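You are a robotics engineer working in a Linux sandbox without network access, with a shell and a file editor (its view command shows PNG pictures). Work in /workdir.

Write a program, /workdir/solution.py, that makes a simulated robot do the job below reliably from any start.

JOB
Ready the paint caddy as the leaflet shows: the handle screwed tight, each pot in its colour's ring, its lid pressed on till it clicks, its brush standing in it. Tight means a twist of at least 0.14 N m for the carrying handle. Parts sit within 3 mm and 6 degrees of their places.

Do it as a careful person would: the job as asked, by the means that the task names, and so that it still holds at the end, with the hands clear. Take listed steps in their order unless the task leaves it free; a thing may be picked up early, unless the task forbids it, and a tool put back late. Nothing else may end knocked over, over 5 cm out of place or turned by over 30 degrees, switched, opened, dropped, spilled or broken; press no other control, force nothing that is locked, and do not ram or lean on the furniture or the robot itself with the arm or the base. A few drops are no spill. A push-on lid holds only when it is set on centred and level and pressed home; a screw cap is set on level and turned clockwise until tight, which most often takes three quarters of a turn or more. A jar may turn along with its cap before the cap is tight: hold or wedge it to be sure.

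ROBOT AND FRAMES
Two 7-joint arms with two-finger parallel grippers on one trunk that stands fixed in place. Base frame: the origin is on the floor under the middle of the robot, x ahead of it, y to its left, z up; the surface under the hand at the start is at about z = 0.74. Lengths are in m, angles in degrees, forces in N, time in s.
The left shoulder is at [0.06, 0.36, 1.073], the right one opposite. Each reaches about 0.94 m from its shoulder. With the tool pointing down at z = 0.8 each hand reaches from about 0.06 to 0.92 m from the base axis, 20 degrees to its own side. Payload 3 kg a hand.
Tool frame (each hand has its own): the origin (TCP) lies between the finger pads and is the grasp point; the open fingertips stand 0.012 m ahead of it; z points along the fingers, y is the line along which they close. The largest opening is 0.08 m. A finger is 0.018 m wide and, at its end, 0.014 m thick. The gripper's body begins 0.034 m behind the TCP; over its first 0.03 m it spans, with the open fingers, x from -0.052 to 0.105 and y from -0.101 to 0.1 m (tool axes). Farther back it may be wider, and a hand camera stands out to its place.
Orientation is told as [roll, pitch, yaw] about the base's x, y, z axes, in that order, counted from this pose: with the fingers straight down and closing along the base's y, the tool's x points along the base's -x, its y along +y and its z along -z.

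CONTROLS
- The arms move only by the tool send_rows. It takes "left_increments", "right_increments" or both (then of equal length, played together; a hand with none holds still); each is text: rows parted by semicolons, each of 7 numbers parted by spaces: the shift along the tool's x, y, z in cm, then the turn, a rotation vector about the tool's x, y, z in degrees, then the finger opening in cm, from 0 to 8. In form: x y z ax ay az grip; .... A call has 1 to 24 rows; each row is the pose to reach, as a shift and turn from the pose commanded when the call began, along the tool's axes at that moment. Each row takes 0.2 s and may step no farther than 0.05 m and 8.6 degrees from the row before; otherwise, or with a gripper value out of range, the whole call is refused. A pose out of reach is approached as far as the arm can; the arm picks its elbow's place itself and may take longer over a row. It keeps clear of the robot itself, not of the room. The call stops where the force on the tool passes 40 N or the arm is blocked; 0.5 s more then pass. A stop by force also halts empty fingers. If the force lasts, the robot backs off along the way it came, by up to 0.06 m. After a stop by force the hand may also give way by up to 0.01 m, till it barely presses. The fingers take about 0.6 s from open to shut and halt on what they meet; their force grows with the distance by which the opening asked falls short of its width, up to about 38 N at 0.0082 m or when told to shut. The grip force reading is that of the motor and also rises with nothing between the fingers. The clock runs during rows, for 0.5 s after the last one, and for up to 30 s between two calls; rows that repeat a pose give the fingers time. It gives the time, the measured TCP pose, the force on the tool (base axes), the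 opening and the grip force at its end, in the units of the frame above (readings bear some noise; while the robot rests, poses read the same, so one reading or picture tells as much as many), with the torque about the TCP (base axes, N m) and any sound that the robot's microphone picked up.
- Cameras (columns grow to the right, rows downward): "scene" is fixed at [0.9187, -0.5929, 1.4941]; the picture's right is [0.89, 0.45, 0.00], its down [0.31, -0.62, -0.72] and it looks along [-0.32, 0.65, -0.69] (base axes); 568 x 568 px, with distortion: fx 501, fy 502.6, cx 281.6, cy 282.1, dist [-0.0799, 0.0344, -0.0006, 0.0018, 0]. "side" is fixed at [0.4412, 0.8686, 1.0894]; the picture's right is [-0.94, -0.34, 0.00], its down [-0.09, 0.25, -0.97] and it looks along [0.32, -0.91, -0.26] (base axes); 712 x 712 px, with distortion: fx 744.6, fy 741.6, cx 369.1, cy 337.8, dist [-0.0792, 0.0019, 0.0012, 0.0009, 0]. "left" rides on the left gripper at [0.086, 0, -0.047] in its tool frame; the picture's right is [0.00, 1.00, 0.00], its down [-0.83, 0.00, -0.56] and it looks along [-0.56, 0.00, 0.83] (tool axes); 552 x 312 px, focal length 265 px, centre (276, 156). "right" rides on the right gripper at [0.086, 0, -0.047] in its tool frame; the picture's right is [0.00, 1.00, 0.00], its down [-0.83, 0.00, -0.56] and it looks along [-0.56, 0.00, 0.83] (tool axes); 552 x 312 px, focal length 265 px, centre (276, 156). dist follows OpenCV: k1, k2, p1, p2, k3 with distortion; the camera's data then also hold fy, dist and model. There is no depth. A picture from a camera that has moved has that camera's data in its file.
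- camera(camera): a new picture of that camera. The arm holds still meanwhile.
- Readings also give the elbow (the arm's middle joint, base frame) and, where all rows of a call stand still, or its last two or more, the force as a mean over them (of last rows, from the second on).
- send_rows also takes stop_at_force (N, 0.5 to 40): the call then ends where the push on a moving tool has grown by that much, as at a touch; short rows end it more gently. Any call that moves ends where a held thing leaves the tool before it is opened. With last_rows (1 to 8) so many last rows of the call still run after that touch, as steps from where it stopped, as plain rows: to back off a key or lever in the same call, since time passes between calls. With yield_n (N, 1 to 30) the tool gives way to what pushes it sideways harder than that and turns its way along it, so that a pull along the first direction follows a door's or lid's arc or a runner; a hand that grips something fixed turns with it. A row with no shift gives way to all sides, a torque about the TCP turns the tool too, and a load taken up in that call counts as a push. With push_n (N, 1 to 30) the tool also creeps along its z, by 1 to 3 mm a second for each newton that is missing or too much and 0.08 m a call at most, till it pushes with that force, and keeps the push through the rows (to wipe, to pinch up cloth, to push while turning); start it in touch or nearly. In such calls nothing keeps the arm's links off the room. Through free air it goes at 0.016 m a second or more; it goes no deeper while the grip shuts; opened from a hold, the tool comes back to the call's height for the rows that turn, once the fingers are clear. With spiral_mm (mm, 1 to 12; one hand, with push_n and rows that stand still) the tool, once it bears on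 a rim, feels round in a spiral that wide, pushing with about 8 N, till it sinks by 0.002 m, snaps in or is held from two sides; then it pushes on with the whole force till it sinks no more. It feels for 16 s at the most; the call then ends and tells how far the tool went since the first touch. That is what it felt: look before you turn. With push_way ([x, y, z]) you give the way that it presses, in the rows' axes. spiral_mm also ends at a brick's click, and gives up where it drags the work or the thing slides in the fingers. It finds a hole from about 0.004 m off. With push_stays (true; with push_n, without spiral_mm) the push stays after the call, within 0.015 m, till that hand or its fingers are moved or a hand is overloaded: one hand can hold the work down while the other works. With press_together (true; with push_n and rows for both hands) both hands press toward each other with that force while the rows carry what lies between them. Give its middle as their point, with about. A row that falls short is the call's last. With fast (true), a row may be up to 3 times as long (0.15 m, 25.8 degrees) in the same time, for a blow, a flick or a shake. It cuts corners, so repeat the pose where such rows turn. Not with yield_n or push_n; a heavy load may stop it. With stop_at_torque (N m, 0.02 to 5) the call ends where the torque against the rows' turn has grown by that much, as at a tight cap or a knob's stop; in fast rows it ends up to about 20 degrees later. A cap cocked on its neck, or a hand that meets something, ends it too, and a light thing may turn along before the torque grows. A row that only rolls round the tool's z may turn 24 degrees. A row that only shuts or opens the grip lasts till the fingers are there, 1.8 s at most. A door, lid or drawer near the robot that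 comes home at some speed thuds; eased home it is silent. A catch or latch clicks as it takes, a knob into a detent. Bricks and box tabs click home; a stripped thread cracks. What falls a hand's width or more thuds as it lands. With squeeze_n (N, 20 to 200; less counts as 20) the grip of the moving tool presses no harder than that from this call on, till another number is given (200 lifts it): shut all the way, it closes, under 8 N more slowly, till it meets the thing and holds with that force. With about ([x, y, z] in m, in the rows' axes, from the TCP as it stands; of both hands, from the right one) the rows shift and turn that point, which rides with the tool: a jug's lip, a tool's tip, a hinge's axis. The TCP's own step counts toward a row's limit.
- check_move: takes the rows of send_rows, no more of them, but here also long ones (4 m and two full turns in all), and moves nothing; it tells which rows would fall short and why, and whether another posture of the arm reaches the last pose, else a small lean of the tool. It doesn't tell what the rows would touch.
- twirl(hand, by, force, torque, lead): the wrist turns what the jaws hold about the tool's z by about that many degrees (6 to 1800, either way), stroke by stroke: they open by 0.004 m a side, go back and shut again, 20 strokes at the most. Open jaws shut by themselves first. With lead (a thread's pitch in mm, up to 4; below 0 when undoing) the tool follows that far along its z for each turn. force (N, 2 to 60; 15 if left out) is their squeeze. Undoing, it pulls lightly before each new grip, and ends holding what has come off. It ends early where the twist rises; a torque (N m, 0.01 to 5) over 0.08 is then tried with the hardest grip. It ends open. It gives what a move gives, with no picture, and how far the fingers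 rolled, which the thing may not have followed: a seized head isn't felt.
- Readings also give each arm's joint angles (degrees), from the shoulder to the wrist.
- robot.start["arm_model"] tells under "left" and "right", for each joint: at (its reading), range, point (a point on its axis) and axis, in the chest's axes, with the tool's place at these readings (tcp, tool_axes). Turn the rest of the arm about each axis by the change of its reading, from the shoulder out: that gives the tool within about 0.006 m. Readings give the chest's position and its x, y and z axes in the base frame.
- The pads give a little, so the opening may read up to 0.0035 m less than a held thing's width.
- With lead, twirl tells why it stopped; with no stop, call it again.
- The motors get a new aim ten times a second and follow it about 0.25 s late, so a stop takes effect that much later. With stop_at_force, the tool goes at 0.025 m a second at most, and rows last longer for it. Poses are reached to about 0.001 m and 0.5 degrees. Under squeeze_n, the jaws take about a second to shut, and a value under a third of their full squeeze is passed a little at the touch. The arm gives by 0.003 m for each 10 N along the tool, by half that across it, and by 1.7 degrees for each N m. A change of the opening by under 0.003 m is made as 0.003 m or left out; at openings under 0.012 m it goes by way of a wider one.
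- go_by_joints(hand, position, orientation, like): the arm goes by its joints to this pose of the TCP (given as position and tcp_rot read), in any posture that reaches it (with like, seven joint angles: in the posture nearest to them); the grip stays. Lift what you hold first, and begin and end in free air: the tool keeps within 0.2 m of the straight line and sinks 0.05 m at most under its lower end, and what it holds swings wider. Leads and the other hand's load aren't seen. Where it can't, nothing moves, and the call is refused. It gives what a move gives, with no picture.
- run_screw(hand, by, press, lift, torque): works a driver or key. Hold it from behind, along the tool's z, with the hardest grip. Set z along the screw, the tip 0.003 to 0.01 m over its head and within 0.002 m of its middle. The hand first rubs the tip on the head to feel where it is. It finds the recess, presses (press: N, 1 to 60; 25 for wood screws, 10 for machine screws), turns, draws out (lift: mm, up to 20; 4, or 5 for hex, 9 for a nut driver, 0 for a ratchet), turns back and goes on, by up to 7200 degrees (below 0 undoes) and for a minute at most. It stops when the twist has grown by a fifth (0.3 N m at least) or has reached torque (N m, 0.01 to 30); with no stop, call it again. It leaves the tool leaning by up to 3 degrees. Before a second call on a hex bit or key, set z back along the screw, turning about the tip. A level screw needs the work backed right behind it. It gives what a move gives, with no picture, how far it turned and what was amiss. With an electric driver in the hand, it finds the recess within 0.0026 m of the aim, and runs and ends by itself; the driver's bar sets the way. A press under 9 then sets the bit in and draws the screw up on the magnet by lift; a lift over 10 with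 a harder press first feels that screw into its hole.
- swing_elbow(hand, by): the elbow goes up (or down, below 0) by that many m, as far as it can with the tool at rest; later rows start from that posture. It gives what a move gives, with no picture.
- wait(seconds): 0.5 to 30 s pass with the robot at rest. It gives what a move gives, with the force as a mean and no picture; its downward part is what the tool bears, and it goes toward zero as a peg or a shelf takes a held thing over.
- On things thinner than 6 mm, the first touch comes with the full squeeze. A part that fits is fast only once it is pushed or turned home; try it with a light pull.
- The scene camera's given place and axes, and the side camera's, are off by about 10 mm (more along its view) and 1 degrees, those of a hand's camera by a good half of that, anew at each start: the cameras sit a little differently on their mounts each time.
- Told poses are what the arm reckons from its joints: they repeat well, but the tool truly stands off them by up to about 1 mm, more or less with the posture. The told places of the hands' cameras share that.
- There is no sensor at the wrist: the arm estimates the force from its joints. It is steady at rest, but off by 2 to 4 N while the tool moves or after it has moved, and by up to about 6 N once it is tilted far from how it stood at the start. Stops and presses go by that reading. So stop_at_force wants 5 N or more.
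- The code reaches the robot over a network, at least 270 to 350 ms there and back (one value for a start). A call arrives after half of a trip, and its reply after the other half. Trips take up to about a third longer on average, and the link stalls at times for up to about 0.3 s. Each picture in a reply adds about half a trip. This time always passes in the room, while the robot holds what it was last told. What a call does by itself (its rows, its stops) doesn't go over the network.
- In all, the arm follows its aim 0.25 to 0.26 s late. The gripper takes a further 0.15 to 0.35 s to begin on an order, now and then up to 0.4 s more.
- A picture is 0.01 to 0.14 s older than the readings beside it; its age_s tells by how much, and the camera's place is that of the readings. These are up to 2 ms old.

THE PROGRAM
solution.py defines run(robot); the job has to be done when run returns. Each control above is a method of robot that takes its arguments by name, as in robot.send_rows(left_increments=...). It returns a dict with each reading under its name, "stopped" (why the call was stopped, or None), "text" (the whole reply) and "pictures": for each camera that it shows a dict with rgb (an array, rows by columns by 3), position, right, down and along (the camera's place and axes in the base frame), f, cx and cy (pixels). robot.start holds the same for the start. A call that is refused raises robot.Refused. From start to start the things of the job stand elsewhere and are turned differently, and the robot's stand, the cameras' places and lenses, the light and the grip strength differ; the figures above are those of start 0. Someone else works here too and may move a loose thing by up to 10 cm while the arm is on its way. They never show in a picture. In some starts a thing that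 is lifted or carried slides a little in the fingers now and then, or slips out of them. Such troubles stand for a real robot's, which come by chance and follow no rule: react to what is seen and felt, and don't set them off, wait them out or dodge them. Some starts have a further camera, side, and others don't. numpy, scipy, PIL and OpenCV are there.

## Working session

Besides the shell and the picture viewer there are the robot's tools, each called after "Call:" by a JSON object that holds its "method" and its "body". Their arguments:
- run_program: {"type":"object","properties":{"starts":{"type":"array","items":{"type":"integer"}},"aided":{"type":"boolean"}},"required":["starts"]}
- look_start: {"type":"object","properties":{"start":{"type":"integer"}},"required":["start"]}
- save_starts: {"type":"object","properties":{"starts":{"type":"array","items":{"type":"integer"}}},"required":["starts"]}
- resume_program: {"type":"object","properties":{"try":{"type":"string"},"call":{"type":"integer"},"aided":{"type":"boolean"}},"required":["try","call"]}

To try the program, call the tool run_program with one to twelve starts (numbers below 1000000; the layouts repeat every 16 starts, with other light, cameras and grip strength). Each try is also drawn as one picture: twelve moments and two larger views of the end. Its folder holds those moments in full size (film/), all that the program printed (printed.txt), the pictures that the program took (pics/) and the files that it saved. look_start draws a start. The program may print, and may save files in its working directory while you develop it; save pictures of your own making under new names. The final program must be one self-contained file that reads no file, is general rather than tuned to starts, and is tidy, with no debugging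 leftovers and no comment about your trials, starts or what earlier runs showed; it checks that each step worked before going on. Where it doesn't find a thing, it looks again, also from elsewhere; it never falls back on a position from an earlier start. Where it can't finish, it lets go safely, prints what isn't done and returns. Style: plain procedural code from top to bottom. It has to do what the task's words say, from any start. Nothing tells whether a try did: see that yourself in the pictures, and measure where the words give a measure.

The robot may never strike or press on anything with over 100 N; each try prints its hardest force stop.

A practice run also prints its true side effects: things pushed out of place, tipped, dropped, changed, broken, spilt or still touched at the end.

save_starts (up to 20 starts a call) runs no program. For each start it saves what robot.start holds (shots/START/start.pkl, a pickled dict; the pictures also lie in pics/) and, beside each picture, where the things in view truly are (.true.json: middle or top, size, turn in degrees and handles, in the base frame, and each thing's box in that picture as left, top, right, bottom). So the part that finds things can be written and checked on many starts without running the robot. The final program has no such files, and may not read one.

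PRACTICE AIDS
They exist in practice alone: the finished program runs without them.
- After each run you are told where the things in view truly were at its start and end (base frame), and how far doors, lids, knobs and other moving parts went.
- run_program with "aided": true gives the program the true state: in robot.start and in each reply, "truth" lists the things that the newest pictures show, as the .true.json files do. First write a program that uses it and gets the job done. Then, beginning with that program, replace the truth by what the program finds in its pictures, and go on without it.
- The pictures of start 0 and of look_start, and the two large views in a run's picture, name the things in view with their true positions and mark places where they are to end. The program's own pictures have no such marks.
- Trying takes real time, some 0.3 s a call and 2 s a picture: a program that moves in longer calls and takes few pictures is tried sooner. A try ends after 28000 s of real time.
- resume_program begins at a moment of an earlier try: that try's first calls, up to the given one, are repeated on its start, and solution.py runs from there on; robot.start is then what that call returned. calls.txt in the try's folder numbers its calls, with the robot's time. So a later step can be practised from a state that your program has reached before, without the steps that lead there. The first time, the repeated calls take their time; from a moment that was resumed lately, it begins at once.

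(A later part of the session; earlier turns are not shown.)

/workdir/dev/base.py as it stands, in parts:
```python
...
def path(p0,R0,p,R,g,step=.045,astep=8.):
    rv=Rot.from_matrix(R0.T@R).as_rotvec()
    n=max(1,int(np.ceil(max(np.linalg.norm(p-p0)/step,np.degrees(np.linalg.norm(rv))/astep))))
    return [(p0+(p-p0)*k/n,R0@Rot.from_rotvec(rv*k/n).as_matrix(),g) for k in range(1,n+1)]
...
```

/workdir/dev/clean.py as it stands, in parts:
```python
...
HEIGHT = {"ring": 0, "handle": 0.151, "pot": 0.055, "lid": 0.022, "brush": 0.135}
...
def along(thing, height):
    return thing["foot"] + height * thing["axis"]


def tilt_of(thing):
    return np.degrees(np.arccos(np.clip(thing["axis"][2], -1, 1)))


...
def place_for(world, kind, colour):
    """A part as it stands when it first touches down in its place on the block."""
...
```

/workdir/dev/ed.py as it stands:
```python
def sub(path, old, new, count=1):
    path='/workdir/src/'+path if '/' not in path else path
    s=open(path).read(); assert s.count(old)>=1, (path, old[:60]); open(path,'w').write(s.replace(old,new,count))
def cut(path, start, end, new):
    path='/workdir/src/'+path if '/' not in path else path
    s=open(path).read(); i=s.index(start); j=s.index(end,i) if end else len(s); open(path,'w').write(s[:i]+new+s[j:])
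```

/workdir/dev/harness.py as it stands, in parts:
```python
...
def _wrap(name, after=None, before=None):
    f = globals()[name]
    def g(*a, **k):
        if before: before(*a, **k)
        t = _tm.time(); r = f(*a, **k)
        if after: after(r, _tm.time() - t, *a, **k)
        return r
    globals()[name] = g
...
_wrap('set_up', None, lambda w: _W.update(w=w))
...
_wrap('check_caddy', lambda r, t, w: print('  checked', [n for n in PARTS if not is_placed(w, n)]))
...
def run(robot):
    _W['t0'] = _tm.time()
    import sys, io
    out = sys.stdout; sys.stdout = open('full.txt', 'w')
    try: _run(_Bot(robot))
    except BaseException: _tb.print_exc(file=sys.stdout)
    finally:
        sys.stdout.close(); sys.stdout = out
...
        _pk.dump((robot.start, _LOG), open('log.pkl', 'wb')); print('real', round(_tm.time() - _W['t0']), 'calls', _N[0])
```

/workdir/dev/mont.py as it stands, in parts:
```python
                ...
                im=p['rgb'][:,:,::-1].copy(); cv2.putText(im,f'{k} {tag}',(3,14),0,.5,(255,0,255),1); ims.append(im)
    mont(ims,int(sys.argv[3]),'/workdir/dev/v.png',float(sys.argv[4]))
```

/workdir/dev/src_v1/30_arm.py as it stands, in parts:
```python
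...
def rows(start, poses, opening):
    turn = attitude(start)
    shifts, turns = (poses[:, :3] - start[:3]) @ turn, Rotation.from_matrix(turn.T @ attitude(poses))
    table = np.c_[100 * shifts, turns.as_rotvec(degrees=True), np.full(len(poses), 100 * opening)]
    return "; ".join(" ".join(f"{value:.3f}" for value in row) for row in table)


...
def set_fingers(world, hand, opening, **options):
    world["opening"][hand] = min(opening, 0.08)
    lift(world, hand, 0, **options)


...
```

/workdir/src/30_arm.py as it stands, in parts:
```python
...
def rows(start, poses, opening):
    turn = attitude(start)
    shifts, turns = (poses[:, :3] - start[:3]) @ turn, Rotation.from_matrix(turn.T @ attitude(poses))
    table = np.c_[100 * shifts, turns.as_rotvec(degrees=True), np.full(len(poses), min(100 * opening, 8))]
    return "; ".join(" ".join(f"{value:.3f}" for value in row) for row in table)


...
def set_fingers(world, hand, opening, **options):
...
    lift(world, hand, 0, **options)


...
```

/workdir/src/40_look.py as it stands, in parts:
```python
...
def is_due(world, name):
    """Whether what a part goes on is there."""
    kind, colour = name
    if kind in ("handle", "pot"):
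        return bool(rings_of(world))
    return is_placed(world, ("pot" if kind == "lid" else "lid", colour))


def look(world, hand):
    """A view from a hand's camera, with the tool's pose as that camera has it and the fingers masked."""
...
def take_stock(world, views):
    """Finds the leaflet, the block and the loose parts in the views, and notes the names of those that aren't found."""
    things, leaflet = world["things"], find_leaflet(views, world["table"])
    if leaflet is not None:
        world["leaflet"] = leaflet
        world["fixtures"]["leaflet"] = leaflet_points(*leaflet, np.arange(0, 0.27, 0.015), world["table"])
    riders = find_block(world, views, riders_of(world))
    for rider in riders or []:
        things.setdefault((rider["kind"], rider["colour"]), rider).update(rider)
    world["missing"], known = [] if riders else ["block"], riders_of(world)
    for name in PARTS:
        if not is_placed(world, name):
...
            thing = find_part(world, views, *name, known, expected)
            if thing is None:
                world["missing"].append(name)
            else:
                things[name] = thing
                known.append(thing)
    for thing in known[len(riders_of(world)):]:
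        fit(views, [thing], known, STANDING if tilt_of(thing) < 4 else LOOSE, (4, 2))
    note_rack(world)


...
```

Call:
{"method": "run_program", "body": {"starts": [0,8,11,14], "aided": true}}

```text
start 0: the program ran to its end; ended at 897 s after 690 calls; force stops 0; side effects: none; picture: runs/013_start0/film.png
truly, at the start (base frame, m): paint caddy block middle [0.69, 0.083, 0.762], turned 152.0 degrees; red paint pot middle [0.729, 0.407, 0.771], turned 114.0 degrees; stubby red brush middle [0.826, -0.234, 0.811], turned -88.0 degrees; yellow paint pot middle [0.675, 0.344, 0.771], turned -100.0 degrees; stubby yellow brush middle [0.676, -0.24, 0.811], turned -88.0 degrees; blue paint pot middle [0.844, 0.411, 0.771], turned -100.0 degrees; stubby blue brush middle [0.751, -0.237, 0.811], turned -88.0 degrees; carrying handle middle [0.822, 0.314, 0.819], turned 80.0 degrees; red funnel lid middle [0.747, -0.134, 0.755], turned 92.0 degrees; yellow funnel lid middle [0.662, -0.142, 0.755], turned 92.0 degrees; blue funnel lid middle [0.833, -0.134, 0.755], turned 92.0 degrees; lid and brush tray middle [0.749, -0.179, 0.764], turned -88.0 degrees; paint pot tray middle [0.751, 0.376, 0.749], turned -100.0 degrees
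truly, at the end (base frame, m): paint caddy block middle [0.69, 0.083, 0.762], turned 152.0 degrees; red paint pot middle [0.729, 0.407, 0.771], turned 114.0 degrees; stubby red brush middle [0.826, -0.234, 0.811], turned -88.0 degrees; yellow paint pot middle [0.675, 0.344, 0.771], turned -100.0 degrees; stubby yellow brush middle [0.676, -0.24, 0.811], turned -88.0 degrees; blue paint pot middle [0.844, 0.411, 0.771], turned -100.0 degrees; stubby blue brush middle [0.751, -0.237, 0.811], turned -88.0 degrees; carrying handle middle [0.822, 0.314, 0.819], turned 80.0 degrees; red funnel lid middle [0.747, -0.134, 0.755], turned 92.0 degrees; yellow funnel lid middle [0.662, -0.142, 0.755], turned 92.0 degrees; blue funnel lid middle [0.833, -0.134, 0.755], turned 92.0 degrees; purple dabber middle [0.42, 0.83, 0.765], turned -90.0 degrees; orange dabber middle [0.471, 0.919, 0.769], turned -90.0 degrees; yellow painting shirt middle [0.647, 0.858, 0.772], its own corners (two of the hem, then the upper outer ends) [[0.63, 0.812, 0.741], [0.635, 0.877, 0.741], [0.63, 0.944, 0.741], [0.688, 0.798, 0.741]], the middle of its top edge [0.64, 0.899, 0.774], 19% lying open; white tub middle [0.44, 0.95, 0.76], turned -90.0 degrees
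t
  File "solution.py", line 719, in survey
  File "solution.py", line 1206, in g
  File "solution.py", line 698, in take_stock
KeyError: ('handle', 'brown')
yellow pot: ('handle', 'brown')
Traceback (most recent call last):
  File "solution.py", line 1125, in fit_part
  File "solution.py", line 719, in survey
  File "solution.py", line 1206, in g
  File "solution.py", line 698, in take_stock
KeyError: ('handle', 'brown')
blue pot: ('handle', 'brown')
Traceback (most recent call last):
  File "solution.py", line 1125, in fit_part
  File "solution.py", line 719, in survey
  File "solution.py", line 1206, in g
  File "solution.py", line 698, in take_stock
KeyError: ('handle', 'brown')
blue pot: ('handle', 'brown')
Traceback (most recent call last):
  File "solution.py", line 1125, in fit_part
  File "solution.py", line 719, in survey
  File "solution.py", line 1206, in g
  File "solution.py", line 698, in take_stock
KeyError: ('handle', 'brown')
blue pot: ('handle', 'brown')
Traceback (most recent call last):
  File "solution.py", line 1125, in fit_part
  File "solution.py", line 719, in survey
  File "solution.py", line 1206, in g
  File "solution.py", line 698, in take_stock
KeyError: ('handle', 'brown')
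blue pot: ('handle', 'brown')
Traceback (most recent call last):
  File "solution.py", line 1125, in fit_part
  File "solution.py", line 719, in survey
  File "solution.py", line 1206, in g
  File "solution.py", line 698, in take_stock
KeyError: ('handle', 'brown')
blue pot: ('handle', 'brown')
Traceback (most recent call last):
  File "solution.py", line 1125, in fit_part
  File "solution.py", line 719, in survey
  File "solution.py", line 1206, in g
  File "solution.py", line 698, in take_stock
KeyError: ('handle', 'brown')
blue pot: ('handle', 'brown')
Traceback (most recent call last):
  File "solution.py", line 1125, in fit_part
  File "solution.py", line 719, in survey
  File "solution.py", line 1206, in g
  File "solution.py", line 698, in take_stock
KeyError: ('handle', 'brown')
blue pot: ('handle', 'brown')
Traceback (most recent call last):
  File "solution.py", line 1125, in fit_part
  File "solution.py", line 719, in survey
  File "solution.py", line 1206, in g
  File "solution.py", line 698, in take_stock
KeyError: ('handle', 'brown')
blue pot: ('handle', 'brown')
Not done: the brown handle, the red pot, the yellow pot, the blue pot, the red lid, the yellow lid, the blue lid, the red brush, the yellow brush, the blue brush
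real 1178 calls 690

start 8: the program ran to its end; ended at 4 s after 12 calls; force stops 0; side effects: none; picture: runs/013_start8/film.png
truly, at the start (base frame, m): paint caddy block middle [0.745, 0.144, 0.762], turned -17.0 degrees; red paint pot middle [0.709, 0.435, 0.771], turned -179.0 degrees; stubby red brush middle [0.84, -0.238, 0.811], turned -90.0 degrees; yellow paint pot middle [0.685, 0.356, 0.771], turned -86.0 degrees; stubby yellow brush middle [0.69, -0.238, 0.811], turned -90.0 degrees; blue paint pot middle [0.834, 0.461, 0.771], turned -86.0 degrees; stubby blue brush middle [0.765, -0.238, 0.811], turned -90.0 degrees; carrying handle middle [0.835, 0.361, 0.819], turned 94.0 degrees; red funnel lid middle [0.765, -0.135, 0.755], turned 90.0 degrees; yellow funnel lid middle [0.679, -0.14, 0.755], turned 90.0 degrees; blue funnel lid middle [0.851, -0.138, 0.755], turned 90.0 degrees; lid and brush tray middle [0.765, -0.18, 0.764], turned -90.0 degrees; paint pot tray middle [0.752, 0.405, 0.749], turned -86.0 degrees
truly, at the end (base frame, m): paint caddy block middle [0.745, 0.144, 0.762], turned -17.0 degrees; red paint pot middle [0.709, 0.435, 0.771], turned -179.0 degrees; stubby red brush middle [0.84, -0.238, 0.811], turned -90.0 degrees; yellow paint pot middle [0.685, 0.356, 0.771], turned -86.0 degrees; stubby yellow brush middle [0.69, -0.238, 0.811], turned -90.0 degrees; blue paint pot middle [0.834, 0.461, 0.771], turned -86.0 degrees; stubby blue brush middle [0.765, -0.238, 0.811], turned -90.0 degrees; carrying handle middle [0.835, 0.361, 0.819], turned 94.0 degrees; red funnel lid middle [0.765, -0.135, 0.755], turned 90.0 degrees; yellow funnel lid middle [0.679, -0.14, 0.755], turned 90.0 degrees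; blue funnel lid middle [0.851, -0.138, 0.755], turned 90.0 degrees; lid and brush tray middle [0.765, -0.18, 0.764], turned -90.0 degrees; paint pot tray middle [0.752, 0.405, 0.749], turned -86.0 degrees
le "solution.py", line 713, in survey
  File "solution.py", line 590, in take_turn
  File "solution.py", line 584, in park
  File "solution.py", line 574, in travel
  File "solution.py", line 1206, in g
  File "solution.py", line 560, in find_route
  File "solution.py", line 1183, in g
Refused: 8.01 is not a number from 0 to 8
left camera: 8.01 is not a number from 0 to 8
freeing the hand: 8.01 is not a number from 0 to 8
Traceback (most recent call last):
  File "solution.py", line 739, in set_up
  File "solution.py", line 713, in survey
  File "solution.py", line 590, in take_turn
  File "solution.py", line 584, in park
  File "solution.py", line 574, in travel
  File "solution.py", line 1206, in g
  File "solution.py", line 560, in find_route
  File "solution.py", line 1183, in g
Refused: 8.01 is not a number from 0 to 8
left camera: 8.01 is not a number from 0 to 8
freeing the hand: 8.01 is not a number from 0 to 8
Traceback (most recent call last):
  File "solution.py", line 1159, in run
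  File "solution.py", line 1206, in g
  File "solution.py", line 1133, in check_caddy
  File "solution.py", line 590, in take_turn
  File "solution.py", line 584, in park
  File "solution.py", line 574, in travel
  File "solution.py", line 1206, in g
  File "solution.py", line 560, in find_route
  File "solution.py", line 1183, in g
Refused: 8.01 is not a number from 0 to 8
last look: 8.01 is not a number from 0 to 8
freeing the hand: 8.01 is not a number from 0 to 8
Traceback (most recent call last):
  File "solution.py", line 1165, in run
  File "solution.py", line 584, in park
  File "solution.py", line 574, in travel
  File "solution.py", line 1206, in g
  File "solution.py", line 560, in find_route
  File "solution.py", line 1183, in g
Refused: 8.01 is not a number from 0 to 8
parking: 8.01 is not a number from 0 to 8
freeing the hand: 8.01 is not a number from 0 to 8
Not done: the brown handle, the red pot, the yellow pot, the blue pot, the red lid, the yellow lid, the blue lid, the red brush, the yellow brush, the blue brush
real 1 calls 12

start 11: the program ran to its end; ended at 925 s after 690 calls; force stops 0; side effects: none; picture: runs/013_start11/film.png
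truly, at the start (base frame, m): paint caddy block middle [0.708, 0.184, 0.762], turned 30.0 degrees; red paint pot middle [0.761, 0.49, 0.771], turned -92.0 degrees; stubby red brush middle [0.84, -0.188, 0.811], turned -90.0 degrees; yellow paint pot middle [0.69, 0.399, 0.771], turned -92.0 degrees; stubby yellow brush middle [0.69, -0.188, 0.811], turned -90.0 degrees; blue paint pot middle [0.848, 0.489, 0.771], turned -92.0 degrees; stubby blue brush middle [0.765, -0.188, 0.811], turned -90.0 degrees; carrying handle middle [0.84, 0.389, 0.819], turned 88.0 degrees; red funnel lid middle [0.765, -0.085, 0.755], turned 90.0 degrees; yellow funnel lid middle [0.679, -0.09, 0.755], turned 90.0 degrees; blue funnel lid middle [0.851, -0.088, 0.755], turned 90.0 degrees; lid and brush tray middle [0.765, -0.13, 0.764], turned -90.0 degrees; paint pot tray middle [0.761, 0.442, 0.749], turned -92.0 degrees
truly, at the end (base frame, m): paint caddy block middle [0.708, 0.184, 0.762], turned 30.0 degrees; red paint pot middle [0.761, 0.49, 0.771], turned -92.0 degrees; stubby red brush middle [0.84, -0.188, 0.811], turned -90.0 degrees; yellow paint pot middle [0.69, 0.399, 0.771], turned -92.0 degrees; stubby yellow brush middle [0.69, -0.188, 0.811], turned -90.0 degrees; blue paint pot middle [0.848, 0.489, 0.771], turned -92.0 degrees; stubby blue brush middle [0.765, -0.188, 0.811], turned -90.0 degrees; carrying handle middle [0.84, 0.389, 0.819], turned 88.0 degrees; red funnel lid middle [0.765, -0.085, 0.755], turned 90.0 degrees; yellow funnel lid middle [0.679, -0.09, 0.755], turned 90.0 degrees; blue funnel lid middle [0.851, -0.088, 0.755], turned 90.0 degrees; purple dabber middle [0.42, 0.88, 0.765], turned -90.0 degrees; orange dabber middle [0.471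, 0.969, 0.769], turned -90.0 degrees; yellow painting shirt middle [0.647, 0.908, 0.772], its own corners (two of the hem, then the upper outer ends) [[0.63, 0.862, 0.741], [0.635, 0.927, 0.741], [0.63, 0.994, 0.741], [0.688, 0.848, 0.741]], the middle of its top edge [0.64, 0.949, 0.774], 19% lying open; white tub middle [0.44, 1.0, 0.76], turned -90.0 degrees
 fit_part
  File "solution.py", line 719, in survey
  File "solution.py", line 1206, in g
  File "solution.py", line 698, in take_stock
KeyError: ('handle', 'brown')
yellow pot: ('handle', 'brown')
Traceback (most recent call last):
  File "solution.py", line 1125, in fit_part
  File "solution.py", line 719, in survey
  File "solution.py", line 1206, in g
  File "solution.py", line 698, in take_stock
KeyError: ('handle', 'brown')
red pot: ('handle', 'brown')
Traceback (most recent call last):
  File "solution.py", line 1125, in fit_part
  File "solution.py", line 719, in survey
  File "solution.py", line 1206, in g
  File "solution.py", line 698, in take_stock
KeyError: ('handle', 'brown')
red pot: ('handle', 'brown')
Traceback (most recent call last):
  File "solution.py", line 1125, in fit_part
  File "solution.py", line 719, in survey
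  File "solution.py", line 1206, in g
  File "solution.py", line 698, in take_stock
KeyError: ('handle', 'brown')
red pot: ('handle', 'brown')
Traceback (most recent call last):
  File "solution.py", line 1125, in fit_part
  File "solution.py", line 719, in survey
  File "solution.py", line 1206, in g
  File "solution.py", line 698, in take_stock
KeyError: ('handle', 'brown')
red pot: ('handle', 'brown')
Traceback (most recent call last):
  File "solution.py", line 1125, in fit_part
  File "solution.py", line 719, in survey
  File "solution.py", line 1206, in g
  File "solution.py", line 698, in take_stock
KeyError: ('handle', 'brown')
red pot: ('handle', 'brown')
Traceback (most recent call last):
  File "solution.py", line 1125, in fit_part
  File "solution.py", line 719, in survey
  File "solution.py", line 1206, in g
  File "solution.py", line 698, in take_stock
KeyError: ('handle', 'brown')
red pot: ('handle', 'brown')
Traceback (most recent call last):
  File "solution.py", line 1125, in fit_part
  File "solution.py", line 719, in survey
  File "solution.py", line 1206, in g
  File "solution.py", line 698, in take_stock
KeyError: ('handle', 'brown')
red pot: ('handle', 'brown')
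Traceback (most recent call last):
  File "solution.py", line 1125, in fit_part
  File "solution.py", line 719, in survey
  File "solution.py", line 1206, in g
  File "solution.py", line 698, in take_stock
KeyError: ('handle', 'brown')
red pot: ('handle', 'brown')
Not done: the brown handle, the red pot, the yellow pot, the blue pot, the red lid, the yellow lid, the blue lid, the red brush, the yellow brush, the blue brush
real 1202 calls 690

start 14: the program ran to its end; ended at 988 s after 690 calls; force stops 0; side effects: none; picture: runs/013_start14/film.png
truly, at the start (base frame, m): paint caddy block middle [0.663, 0.127, 0.762], turned -180.0 degrees; red paint pot middle [0.721, 0.418, 0.771], turned -140.0 degrees; stubby red brush middle [0.765, -0.242, 0.811], turned -92.0 degrees; yellow paint pot middle [0.641, 0.347, 0.771], turned -91.0 degrees; stubby yellow brush middle [0.616, -0.237, 0.811], turned -92.0 degrees; blue paint pot middle [0.797, 0.44, 0.771], turned -91.0 degrees; stubby blue brush middle [0.691, -0.24, 0.811], turned -92.0 degrees; carrying handle middle [0.791, 0.34, 0.819], turned 89.0 degrees; red funnel lid middle [0.693, -0.137, 0.755], turned 88.0 degrees; yellow funnel lid middle [0.607, -0.139, 0.755], turned 88.0 degrees; blue funnel lid middle [0.779, -0.142, 0.755], turned 88.0 degrees; lid and brush tray middle [0.692, -0.182, 0.764], turned -92.0 degrees
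truly, at the end (base frame, m): paint caddy block middle [0.663, 0.127, 0.762], turned -180.0 degrees; red paint pot middle [0.721, 0.418, 0.771], turned -140.0 degrees; stubby red brush middle [0.765, -0.242, 0.811], turned -92.0 degrees; yellow paint pot middle [0.641, 0.347, 0.771], turned -91.0 degrees; stubby yellow brush middle [0.616, -0.237, 0.811], turned -92.0 degrees; blue paint pot middle [0.797, 0.44, 0.771], turned -91.0 degrees; stubby blue brush middle [0.691, -0.24, 0.811], turned -92.0 degrees; carrying handle middle [0.791, 0.34, 0.819], turned 89.0 degrees; red funnel lid middle [0.693, -0.137, 0.755], turned 88.0 degrees; yellow funnel lid middle [0.607, -0.139, 0.755], turned 88.0 degrees; blue funnel lid middle [0.779, -0.142, 0.755], turned 88.0 degrees; purple dabber middle [0.37, 0.83, 0.765], turned -90.0 degrees; orange dabber middle [0.421, 0.919, 0.769], turned -90.0 degrees; yellow painting shirt middle [0.597, 0.858, 0.772], its own corners (two of the hem, then the upper outer ends) [[0.58, 0.812, 0.741], [0.585, 0.877, 0.741], [0.58, 0.944, 0.741], [0.638, 0.797, 0.741]], the middle of its top edge [0.59, 0.899, 0.774], 19% lying open; white tub middle [0.39, 0.95, 0.76], turned -90.0 degrees
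t
  File "solution.py", line 719, in survey
  File "solution.py", line 1206, in g
  File "solution.py", line 698, in take_stock
KeyError: ('handle', 'brown')
yellow pot: ('handle', 'brown')
Traceback (most recent call last):
  File "solution.py", line 1125, in fit_part
  File "solution.py", line 719, in survey
  File "solution.py", line 1206, in g
  File "solution.py", line 698, in take_stock
KeyError: ('handle', 'brown')
blue pot: ('handle', 'brown')
Traceback (most recent call last):
  File "solution.py", line 1125, in fit_part
  File "solution.py", line 719, in survey
  File "solution.py", line 1206, in g
  File "solution.py", line 698, in take_stock
KeyError: ('handle', 'brown')
blue pot: ('handle', 'brown')
Traceback (most recent call last):
  File "solution.py", line 1125, in fit_part
  File "solution.py", line 719, in survey
  File "solution.py", line 1206, in g
  File "solution.py", line 698, in take_stock
KeyError: ('handle', 'brown')
blue pot: ('handle', 'brown')
Traceback (most recent call last):
  File "solution.py", line 1125, in fit_part
  File "solution.py", line 719, in survey
  File "solution.py", line 1206, in g
  File "solution.py", line 698, in take_stock
KeyError: ('handle', 'brown')
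blue pot: ('handle', 'brown')
Traceback (most recent call last):
  File "solution.py", line 1125, in fit_part
  File "solution.py", line 719, in survey
  File "solution.py", line 1206, in g
  File "solution.py", line 698, in take_stock
KeyError: ('handle', 'brown')
blue pot: ('handle', 'brown')
Traceback (most recent call last):
  File "solution.py", line 1125, in fit_part
  File "solution.py", line 719, in survey
  File "solution.py", line 1206, in g
  File "solution.py", line 698, in take_stock
KeyError: ('handle', 'brown')
blue pot: ('handle', 'brown')
Traceback (most recent call last):
  File "solution.py", line 1125, in fit_part
  File "solution.py", line 719, in survey
  File "solution.py", line 1206, in g
  File "solution.py", line 698, in take_stock
KeyError: ('handle', 'brown')
blue pot: ('handle', 'brown')
Traceback (most recent call last):
  File "solution.py", line 1125, in fit_part
  File "solution.py", line 719, in survey
  File "solution.py", line 1206, in g
  File "solution.py", line 698, in take_stock
KeyError: ('handle', 'brown')
blue pot: ('handle', 'brown')
Not done: the brown handle, the red pot, the yellow pot, the blue pot, the red lid, the yellow lid, the blue lid, the red brush, the yellow brush, the blue brush
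real 1272 calls 690
```

```bash
cd /workdir && python3 - <<'EOF'
import sys; sys.path.insert(0,'/workdir/dev')
from ed import *
sub('40_look.py','''            expected = [things[name]] * (name in things) + ([place_for(world, *name)] if is_due(world, name) else [])
''','''            expected = [things[name]] if name in things else []
            if is_due(world, name):
                expected.append(place_for(world, *name))
''')
sub('30_arm.py','np.full(len(poses), 100 * opening)','np.full(len(poses), min(100 * opening, 8))')
sub('30_arm.py','world["opening"][hand] = min(opening, 0.08)','world["opening"][hand] = opening')
sub('/workdir/dev/harness.py',"""        print(''.join(l for l in open('full.txt') if not l.startswith(('  ', '====')) or l.startswith(('  route', '  File'))), end='')""",
"""        print(''.join(l for l in open('full.txt') if not l.startswith(('  ', '====')))[-900:], end='')""")
sub('/workdir/dev/harness.py',"""_wrap('set_back', None, lambda w, s, e: isinstance(e, RuntimeError) or _tb.print_exc(file=__import__('sys').stdout))""",
"""def _sb(w, s, e):
    _W['backs'] = _W.get('backs', 0) + 1
    if not isinstance(e, RuntimeError) or _W['backs'] > 9: raise SystemExit('stop: %r' % e)
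_wrap('set_back', None, _sb)""")
EOF
dev/build.sh; cat > dev/rep.py <<'EOF'
import sys,pickle,time; sys.path.insert(0,'/workdir/dev')
import clean as C
from clean import *
NAMES = {'pot': '%s paint pot', 'lid': '%s funnel lid', 'brush': 'stubby %s brush', 'handle': 'carrying handle%.0s'}
def load(run):
    st,log=pickle.load(open(f'/workdir/runs/{run}/log.pkl','rb')); return st,{l[0]:l for l in log}
def cams(log): return [n for n,l in log.items() if l[1]=='camera']
def picture(log,n):
    l=log[n]; h=l[2]['camera']; p=dict(l[3]['pictures'][h]); p['rgb']=cv2.imdecode(p['rgb'],-1); return h,p
def world(log,n):
    w=pickle.loads(log[n][4]); w.setdefault('leaflet',(np.inf,0)); w.setdefault('fast',set()); return w
def view(log,n,mount=None):
    h,p=picture(log,n); w=world(log,n)
    if mount is not None: w['mount'][h]=mount
    class R:
        def camera(s,camera): return {'pictures':{h:p}}
    w['robot']=R(); return look(w,h)
def truth(log,ns):
    t={}
    for n in ns: t.update({x['name']:x for x in log[n][3].get('truth',[])})
    return t
def show(w,tr):
    for (k,c),t in w['things'].items():
        if k!='ring':
            x=tr.get(NAMES[k]%c); print('  ',c,k,'placed' if t.get('placed') else '',(t['foot']*1000).round(1),'tilt %.1f'%tilt_of(t),x and ((along(t,HEIGHT[k]/2)-x['centre'])*1000).round(1))
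EOF
cat > dev/t1.py <<'EOF'
from rep import *
for run,ns in (('013_start0',None),('013_start11',None),('013_start14',None),('012_start1',(529,532,535)),('012_start1',(624,627,630))):
    st,log=load(run); ns=ns or [n for n in cams(log)][:3]
    ns=[n if log[n][1]=='camera' else n+1 for n in ns]
    w=world(log,ns[-1]); t=time.time(); take_stock(w,[view(log,n) for n in ns]); print(run,w['missing'],w['leaflet'],'%.1fs'%(time.time()-t)); 
    if run[2]=='2' or run[-1]=='0': show(w,truth(log,ns))
EOF
cd dev && python3 t1.py
```

```text
1171 dev/clean.py
013_start0 [] [0.945 0.08 ] 1.8s
   brown handle  [826.8 313.9 751.9] tilt 0.2 [4.5 0.  8.4]
   red pot  [734.9 407.8 750.9] tilt 0.1 [5.9 0.8 7.4]
   yellow pot  [680.5 343.9 750.6] tilt 0.1 [ 5.5 -0.1  7.1]
   blue pot  [848.1 411.7 753.3] tilt 0.0 [4.1 0.7 9.8]
   red lid  [ 752.9 -134.1  751.8] tilt 0.1 [ 5.9 -0.1  7.8]
   yellow lid  [ 666.8 -141.9  751.5] tilt 0.1 [4.8 0.1 7.5]
   blue lid  [ 838.9 -133.8  752.3] tilt 0.0 [5.9 0.3 8.3]
   red brush  [ 842.1 -247.1  745. ] tilt 0.1 [ 16.  -13.2   1.5]
   yellow brush  [ 685.5 -243.9  746.5] tilt 0.1 [ 9.5 -4.   3. ]
   blue brush  [ 755.9 -236.5  753.8] tilt 0.8 [ 5.6 -0.2 10.3]
013_start11 [] [0.92 0.14] 1.6s
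013_start14 [] [0.87 0.1 ] 1.9s
012_start1 [] [0.87 0.14] 1.4s
   brown handle  [682.8 156.4 770.6] tilt 0.2 [-1.3  2.2  0.1]
   red pot  [687.6 490.6 744. ] tilt 0.1 [-1.4  1.6  0.5]
   yellow pot  [614.1 395.2 742.3] tilt 0.3 [-1.   1.2 -1.2]
   blue pot  [779.9 469.7 744.2] tilt 0.0 [-1.1  1.7  0.7]
   red lid  [ 702.7 -118.7  743.9] tilt 0.1 [-0.3  1.3 -0.1]
   yellow lid  [620.5 -86.2 744.2] tilt 0.1 [-0.5  1.8  0.2]
   blue lid  [792.7 -74.9 743.8] tilt 0.1 [-0.3  2.1 -0.2]
   red brush  [ 787.8 -175.9  743.7] tilt 0.2 [0.7 1.  0.2]
   yellow brush  [ 636.9 -183.7  744.9] tilt 0.1 [-0.3  1.2  1.4]
   blue brush  [ 712.7 -180.1  743.5] tilt 0.1 [0.6 0.9 0. ]
012_start1 [('lid', 'red')] [0.87 0.14] 1.8s
   brown handle  [683.1 156.6 770.8] tilt 0.3 [-1.1  2.3  0.3]
   red pot placed [744.9 158.  752.3] tilt 0.3 [-1.1  1.8  0.8]
   yellow pot placed [652.7 102.7 751.9] tilt 1.0 [-1.1  2.2  0.4]
   blue pot placed [650.2 209.4 751.6] tilt 0.4 [-0.8  2.2  0.1]
   red lid  [483.4 154.5 738.8] tilt 0.2 [ 0.4  0.5 -1.2]
   yellow lid  [620.6 -86.3 744.2] tilt 0.1 [-0.4  1.7  0.2]
   blue lid  [792.9 -75.  743.9] tilt 0.0 [-0.1  2.  -0.1]
   red brush  [ 787.6 -176.   744.2] tilt 0.1 [0.5 1.  0.7]
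   yellow brush  [ 636.7 -183.7  745.6] tilt 0.1 [-0.3  1.2  2.1]
   blue brush  [ 712.6 -180.2  744.5] tilt 0.1 [0.5 0.8 1. ]
```

Call:
{"method": "run_program", "body": {"starts": [14,8], "aided": true}}

```text
start 14: the program ran to its end; ended at 1659 s after 1002 calls; force stops 0; side effects: caddy brush blue is still touched; picture: runs/014_start14/film.png
truly, at the start (base frame, m): paint caddy block middle [0.663, 0.127, 0.762], turned -180.0 degrees; red paint pot middle [0.721, 0.418, 0.771], turned -140.0 degrees; stubby red brush middle [0.765, -0.242, 0.811], turned -92.0 degrees; yellow paint pot middle [0.641, 0.347, 0.771], turned -91.0 degrees; stubby yellow brush middle [0.616, -0.237, 0.811], turned -92.0 degrees; blue paint pot middle [0.797, 0.44, 0.771], turned -91.0 degrees; stubby blue brush middle [0.691, -0.24, 0.811], turned -92.0 degrees; carrying handle middle [0.791, 0.34, 0.819], turned 89.0 degrees; red funnel lid middle [0.693, -0.137, 0.755], turned 88.0 degrees; yellow funnel lid middle [0.607, -0.139, 0.755], turned 88.0 degrees; blue funnel lid middle [0.779, -0.142, 0.755], turned 88.0 degrees; lid and brush tray middle [0.692, -0.182, 0.764], turned -92.0 degrees
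truly, at the end (base frame, m): paint caddy block middle [0.668, 0.133, 0.762], turned 178.0 degrees; red paint pot middle [0.724, 0.178, 0.779], turned -122.0 degrees; stubby red brush middle [0.724, 0.178, 0.823], turned 72.0 degrees; yellow paint pot middle [0.666, 0.087, 0.779], turned -91.0 degrees; stubby yellow brush middle [0.667, 0.088, 0.823], turned -52.0 degrees; blue paint pot middle [0.615, 0.182, 0.779], turned -100.0 degrees; stubby blue brush middle [0.612, 0.176, 0.937], turned -15.0 degrees; carrying handle middle [0.668, 0.149, 0.846], turned -98.0 degrees; red funnel lid middle [0.724, 0.178, 0.81], turned 28.0 degrees; yellow funnel lid middle [0.666, 0.087, 0.81], turned 138.0 degrees; blue funnel lid middle [0.615, 0.182, 0.81], turned 100.0 degrees; paint pot tray middle [0.712, 0.391, 0.749], turned -91.0 degrees; paint caddy leaflet middle [0.965, 0.1, 0.873], turned -90.0 degrees
red pot: there is no free route for the hand
blue brush: it doesn't go in
blue brush: it doesn't go in
blue brush: it doesn't go in
blue brush: it slipped out of the fingers
blue brush: it doesn't go in
blue brush: it doesn't go in
blue brush: it doesn't go in
blue brush: it doesn't go in
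Traceback (most recent call last):
RuntimeError: it doesn't go in

During handling of the above exception, another exception occurred:

Traceback (most recent call last):
SystemExit: stop: RuntimeError("it doesn't go in")
real 3056 calls 1002

start 8: the program ran to its end; ended at 565 s after 314 calls; force stops 0; side effects: none; picture: runs/014_start8/film.png
truly, at the start (base frame, m): paint caddy block middle [0.745, 0.144, 0.762], turned -17.0 degrees; red paint pot middle [0.709, 0.435, 0.771], turned -179.0 degrees; stubby red brush middle [0.84, -0.238, 0.811], turned -90.0 degrees; yellow paint pot middle [0.685, 0.356, 0.771], turned -86.0 degrees; stubby yellow brush middle [0.69, -0.238, 0.811], turned -90.0 degrees; blue paint pot middle [0.834, 0.461, 0.771], turned -86.0 degrees; stubby blue brush middle [0.765, -0.238, 0.811], turned -90.0 degrees; carrying handle middle [0.835, 0.361, 0.819], turned 94.0 degrees; red funnel lid middle [0.765, -0.135, 0.755], turned 90.0 degrees; yellow funnel lid middle [0.679, -0.14, 0.755], turned 90.0 degrees; blue funnel lid middle [0.851, -0.138, 0.755], turned 90.0 degrees; lid and brush tray middle [0.765, -0.18, 0.764], turned -90.0 degrees; paint pot tray middle [0.752, 0.405, 0.749], turned -86.0 degrees
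truly, at the end (base frame, m): paint caddy block middle [0.751, 0.142, 0.762], turned -20.0 degrees; red paint pot middle [0.685, 0.116, 0.779], turned -179.0 degrees; stubby red brush middle [0.685, 0.115, 0.823], turned -91.0 degrees; yellow paint pot middle [0.767, 0.186, 0.779], turned -76.0 degrees; stubby yellow brush middle [0.767, 0.188, 0.824], turned -90.0 degrees; blue paint pot middle [0.786, 0.08, 0.779], turned -76.0 degrees; stubby blue brush middle [0.786, 0.079, 0.823], turned -113.0 degrees; carrying handle middle [0.746, 0.127, 0.846], turned 101.0 degrees; red funnel lid middle [0.685, 0.116, 0.81], turned 100.0 degrees; yellow funnel lid middle [0.767, 0.186, 0.81], turned 60.0 degrees; blue funnel lid middle [0.786, 0.08, 0.81], turned -160.0 degrees; yellow painting shirt middle [0.647, 0.858, 0.772], its own corners (two of the hem, then the upper outer ends) [[0.63, 0.812, 0.741], [0.635, 0.877, 0.741], [0.63, 0.944, 0.741], [0.688, 0.798, 0.741]], the middle of its top edge [0.64, 0.899, 0.774], 19% lying open
The paint caddy is ready.
real 1068 calls 314
```

```bash
cd /workdir && awk '/===== \(.pot., .red.\)/{f=1} f{print; n++} n>22{exit}' runs/014_start14/full.txt | grep -v "^  #   " | cut -c1-200; echo ......; awk '/===== \(.brush., .red.\)/{f=1} f{print}' runs/014_start14/full.txt | grep -v "^  #" | cut -c1-170 | head -75
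```

```text
===== ('pot', 'red') real 420
  plan 0.5s left [   0.722    0.42     0.787    0.     -20.    -130.   ] None
  #116 check: left hand would fall short: row 7, 8, 9 (row 7: joint 7 at its end (1 is at the shoulder); short by 0.013 m and 73.0 degrees; another posture of the arm reaches the last pose)
  #117 check: left hand would fall short: row 7, 8, 9 (row 7: joint 7 at its end (1 is at the shoulder); short by 0.007 m and 74.0 degrees; another posture of the arm reaches the last pose)
  #118 check: left hand would fall short: row 7, 8, 9 (row 7: joint 7 at its end (1 is at the shoulder); short by 0.009 m and 85.0 degrees; another posture of the arm reaches the last pose)
  #119 check: left hand would fall short: row 7, 8, 9 (row 7: joint 2, 7 at its end (1 is at the shoulder); short by 0.01 m and 64.0 degrees; another posture of the arm reaches the last pose)
  #120 check: left hand would fall short: row 7, 8, 9 (row 7: joint 7 at its end (1 is at the shoulder); short by 0.008 m and 77.0 degrees; another posture of the arm reaches the last pose)
  #121 check: left hand would fall short: row 7, 8, 9 (row 7: joint 7 at its end (1 is at the shoulder); short by 0.011 m and 64.0 degrees; another posture of the arm reaches the last pose)
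  #122 check: left hand would fall short: row 7, 8, 9 (row 7: joint 7 at its end (1 is at the shoulder); short by 0.011 m and 103.0 degrees; another posture of the arm reaches the last pose)
  #123 check: left hand would fall short: row 7, 8, 9 (row 7: joint 7 at its end (1 is at the shoulder); short by 0.016 m and 75.0 degrees; another posture of the arm reaches the last pose)
  route 0.018 False 30.3s
  #124 check: left hand would fall short: row 7, 8, 9 (row 7: joint 7 at its end (1 is at the shoulder); short by 0.013 m and 73.0 degrees; another posture of the arm reaches the last pose)
  #125 check: left hand would fall short: row 7, 8, 9 (row 7: joint 7 at its end (1 is at the shoulder); short by 0.007 m and 74.0 degrees; another posture of the arm reaches the last pose)
  #126 check: left hand would fall short: row 7, 8, 9 (row 7: joint 7 at its end (1 is at the shoulder); short by 0.009 m and 85.0 degrees; another posture of the arm reaches the last pose)
  #127 check: left hand would fall short: row 7, 8, 9 (row 7: joint 2, 7 at its end (1 is at the shoulder); short by 0.01 m and 64.0 degrees; another posture of the arm reaches the last pose)
  #128 check: left hand would fall short: row 7, 8, 9 (row 7: joint 7 at its end (1 is at the shoulder); short by 0.008 m and 77.0 degrees; another posture of the arm reaches the last pose)
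  #129 check: left hand would fall short: row 7, 8, 9 (row 7: joint 7 at its end (1 is at the shoulder); short by 0.011 m and 64.0 degrees; another posture of the arm reaches the last pose)
  #130 check: left hand would fall short: row 7, 8, 9 (row 7: joint 7 at its end (1 is at the shoulder); short by 0.011 m and 103.0 degrees; another posture of the arm reaches the last pose)
  #131 check: left hand would fall short: row 7, 8, 9 (row 7: joint 7 at its end (1 is at the shoulder); short by 0.016 m and 75.0 degrees; another posture of the arm reaches the last pose)
  route 0.01 False 31.3s
  #132 check: left hand would fall short: row 7, 8, 9 (row 7: joint 7 at its end (1 is at the shoulder); short by 0.013 m and 73.0 degrees; another posture of the arm reaches the last pose)
  #133 check: left hand would fall short: row 7, 8, 9 (row 7: joint 7 at its end (1 is at the shoulder); short by 0.007 m and 74.0 degrees; another posture of the arm reaches the last pose)
  #134 check: left hand would fall short: row 7, 8, 9 (row 7: joint 7 at its end (1 is at the shoulder); short by 0.009 m and 85.0 degrees; another posture of the arm reaches the last pose)
......
===== ('brush', 'red') real 986
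  plan 1.5s right [  0.769  -0.243   0.861   0.    -60.     90.   ] red brush foot 465.2 28.7 746.6 ax 0.0 57.3 | true 765 -242 811 tilt 0 err -299.8 338.2 -64.4
  route 0.018 True 2.6s
  see True share 0.87 n 62 red brush foot 766.1 -239.6 744.5 ax 0.1 -0.5 | true 765 -242 811 tilt 0 err 1.2 1.8 1.0
  load share 0.99 n 132 in hand 104.1 0.1 58.7 slant -61.0 y -0.1 red brush foot 465.5 31.4 803.7 ax 0.3 57.3 | true 466 96 802 tilt 91 err -0.1 2.8 0.3
  touched at -2.0
  plan 0.5s left [ 0.465  0.147  0.758  0.    50.    90.124] None
  see True share 1.00 n 122 red brush foot 462.5 26.4 745.0 ax 0.0 57.3 | true 463 92 747 tilt 90 err -0.4 1.9 -1.0
  route 0.018 True 1.6s
  load share 0.89 n 124 in hand 70.3 0.7 98.6 slant -41.0 y -0.4 red brush foot 723.2 182.7 833.8 ax -0.3 -1.2 | true 723 181 902 tilt 1 err -0.1 0.3 -0.7
  see True share 0.62 n 232 stud 666.5 150.0 770.2 yaw 178.89
  see True share 0.79 n 42 red lid foot 723.1 180.1 799.6 ax 0.1 -0.4 | true 724 178 810 tilt 0 err -0.9 2.0 0.6
  load share 0.89 n 125 in hand 70.7 0.7 98.2 slant -41.6 y -0.4 red brush foot 722.6 180.0 831.1 ax 0.0 -0.3 | true 723 179 899 tilt 1 err -0.3 0.6 -0.4
  see True share 0.71 n 230 stud 666.5 149.4 768.4 yaw 177.42
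  see True share 0.78 n 41 red lid foot 723.9 178.1 797.9 ax 0.1 -0.4 | true 724 178 810 tilt 0 err -0.1 -0.0 -1.1
  load share 0.90 n 125 in hand 71.3 0.7 97.5 slant -42.3 y -0.4 red brush foot 723.6 177.9 829.7 ax 0.2 -0.3 | true 724 177 897 tilt 2 err -0.1 0.6 0.2
  see True share 0.79 n 234 stud 666.2 149.1 768.6 yaw 177.38
  see True share 0.73 n 41 red lid foot 723.6 177.8 798.1 ax 0.1 -0.4 | true 724 178 810 tilt 0 err -0.3 -0.2 -0.9
  touched at 34.9
  touched at 35.3
  touched at 1.9
  see True share 0.99 n 80 red brush foot 723.7 177.9 755.7 ax -0.0 -0.2 | true 724 178 823 tilt 0 err -0.3 -0.3 0.2
===== ('brush', 'yellow') real 1133
  plan 0.4s left [  0.615  -0.236   0.865   0.    -20.      0.   ] None
  see True share 0.98 n 107 yellow brush foot 615.9 -235.4 745.0 ax -0.5 -0.2 | true 616 -237 811 tilt 0 err -0.6 1.4 1.5
  load share 0.95 n 116 in hand 43.1 -0.2 111.8 slant -21.8 y -0.0 yellow brush foot 661.1 86.8 829.6 ax 1.5 1.1 | true 663 87 896 tilt 1 err -0.1 1.1 1.1
  see True share 0.74 n 334 stud 668.6 151.7 769.7 yaw 178.56
  see True share 0.83 n 52 yellow lid foot 666.6 89.1 798.9 ax 0.3 0.1 | true 666 87 810 tilt 0 err 0.6 2.2 -0.1
  load share 0.93 n 116 in hand 43.2 -0.1 112.0 slant -22.1 y -0.1 yellow brush foot 668.0 89.2 829.8 ax -0.2 -0.1 | true 668 87 897 tilt 2 err -0.2 2.1 0.3
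  see True share 0.77 n 345 stud 668.7 151.9 769.5 yaw 178.52
  see True share 0.87 n 54 yellow lid foot 666.7 89.2 798.9 ax 0.3 0.1 | true 666 87 810 tilt 0 err 0.8 2.2 -0.1
  touched at 57.2
  touched at 57.2
  touched at 34.7
  touched at 1.6
  see True share 1.00 n 53 yellow brush foot 665.7 89.9 756.0 ax 0.4 -0.5 | true 667 88 824 tilt 1 err -0.9 1.3 -0.5
===== ('brush', 'blue') real 1217
  plan 0.4s left [  0.694  -0.241   0.86    0.    -40.    -60.   ] None
  see True share 0.99 n 111 blue brush foot 691.3 -238.7 743.4 ax -0.0 -0.2 | true 691 -240 811 tilt 0 err 0.3 1.1 -0.1
  load share 0.92 n 119 in hand 78.6 0.4 91.3 slant -40.1 y -0.3 blue brush foot 615.1 185.2 830.4 ax -0.2 0.4 | true 615 185 898 tilt 0 err -0.2 0.7 -0.1
  see True share 0.60 n 357 stud 666.2 147.8 769.8 yaw -178.35
  see False share 0.08 n 39 blue lid foot 612.2 177.3 799.4 ax 0.4 -0.1 | true 617 182 810 tilt 0 err -4.7 -4.8 0.4
  load share 0.92 n 119 in hand 78.4 0.4 91.5 slant -39.9 y -0.3 blue brush foot 612.3 175.8 830.3 ax -0.3 0.6 | true 612 176 898 tilt 0 err -0.1 0.5 -0.2
  see True share 0.64 n 337 stud 665.9 147.5 769.5 yaw -178.28
  see False share 0.11 n 27 blue lid foot 611.9 176.9 799.2 ax 0.4 -0.2 | true 617 182 810 tilt 0 err -5.1 -5.1 0.2
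  touched at 57.7
  touched at 57.9
  touched at 56.5
  touched at 56.5
  touched at 57.7
  touched at 57.8
  touched at 56.8
  load share 0.94 n 119 in hand 78.6 0.0 91.3 slant -40.1 y -0.1 blue brush foot 611.1 176.3 831.0 ax 0.2 0.0 | true 611 175 899 tilt 1 err 0.3 1.3 -0.5
  see True share 0.63 n 341 stud 666.3 147.5 769.8 yaw -178.13
  see False share 0.14 n 28 blue lid foot 612.2 176.8 799.4 ax 0.4 -0.2 | true 615 181 810 tilt 0 err -2.8 -4.3 0.4
  touched at 57.7
  touched at 58.0
  touched at 57.1
  touched at 56.9
  touched at 58.7
  touched at 59.2
  touched at 57.0
blue brush: it doesn't go in
  load share 0.97 n 118 in hand 79.9 0.2 89.6 slant -41.3 y -0.2 blue brush foot 464.4 26.9 806.0 ax -0.0 57.3 | true 464 93 805 tilt 90 err 0.3 1.4 0.2
  touched at -3.1
  stock 0.6s missing [('brush', 'blue')] leaflet [0.865 0.1  ] 
  route 0.018 True 1.6s
  stock 0.7s missing [] leaflet [0.865 0.1  ] 
  plan 0.6s left [ 0.463  0.145  0.758  0.    50.    89.96 ] None
  route 0.018 True 2.2s
  see True share 1.00 n 122 blue brush foot 463.0 24.6 746.7 ax -0.0 57.3 | true 463 90 747 tilt 90 err -0.0 2.1 -0.9
  load share 0.87 n 126 in hand 70.2 0.8 99.0 slant -41.3 y -0.5 blue brush foot 616.5 185.2 831.7 ax -0.1 -0.6 | true 616 184 899 tilt 1 err 0.4 0.5 0.2
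  see True share 0.63 n 341 stud 666.2 147.5 769.7 yaw -178.21
  see False share 0.09 n 46 blue lid foot 612.1 176.9 799.4 ax 0.4 -0.2 | true 615 181 810 tilt 0 err -2.8 -4.1 0.4
  load share 0.87 n 126 in hand 70.0 0.8 99.2 slant -41.1 y -0.5 blue brush foot 612.7 176.6 830.3 ax -0.2 0.3 | true 612 176 898 tilt 1 err 0.4 0.9 -0.2
```

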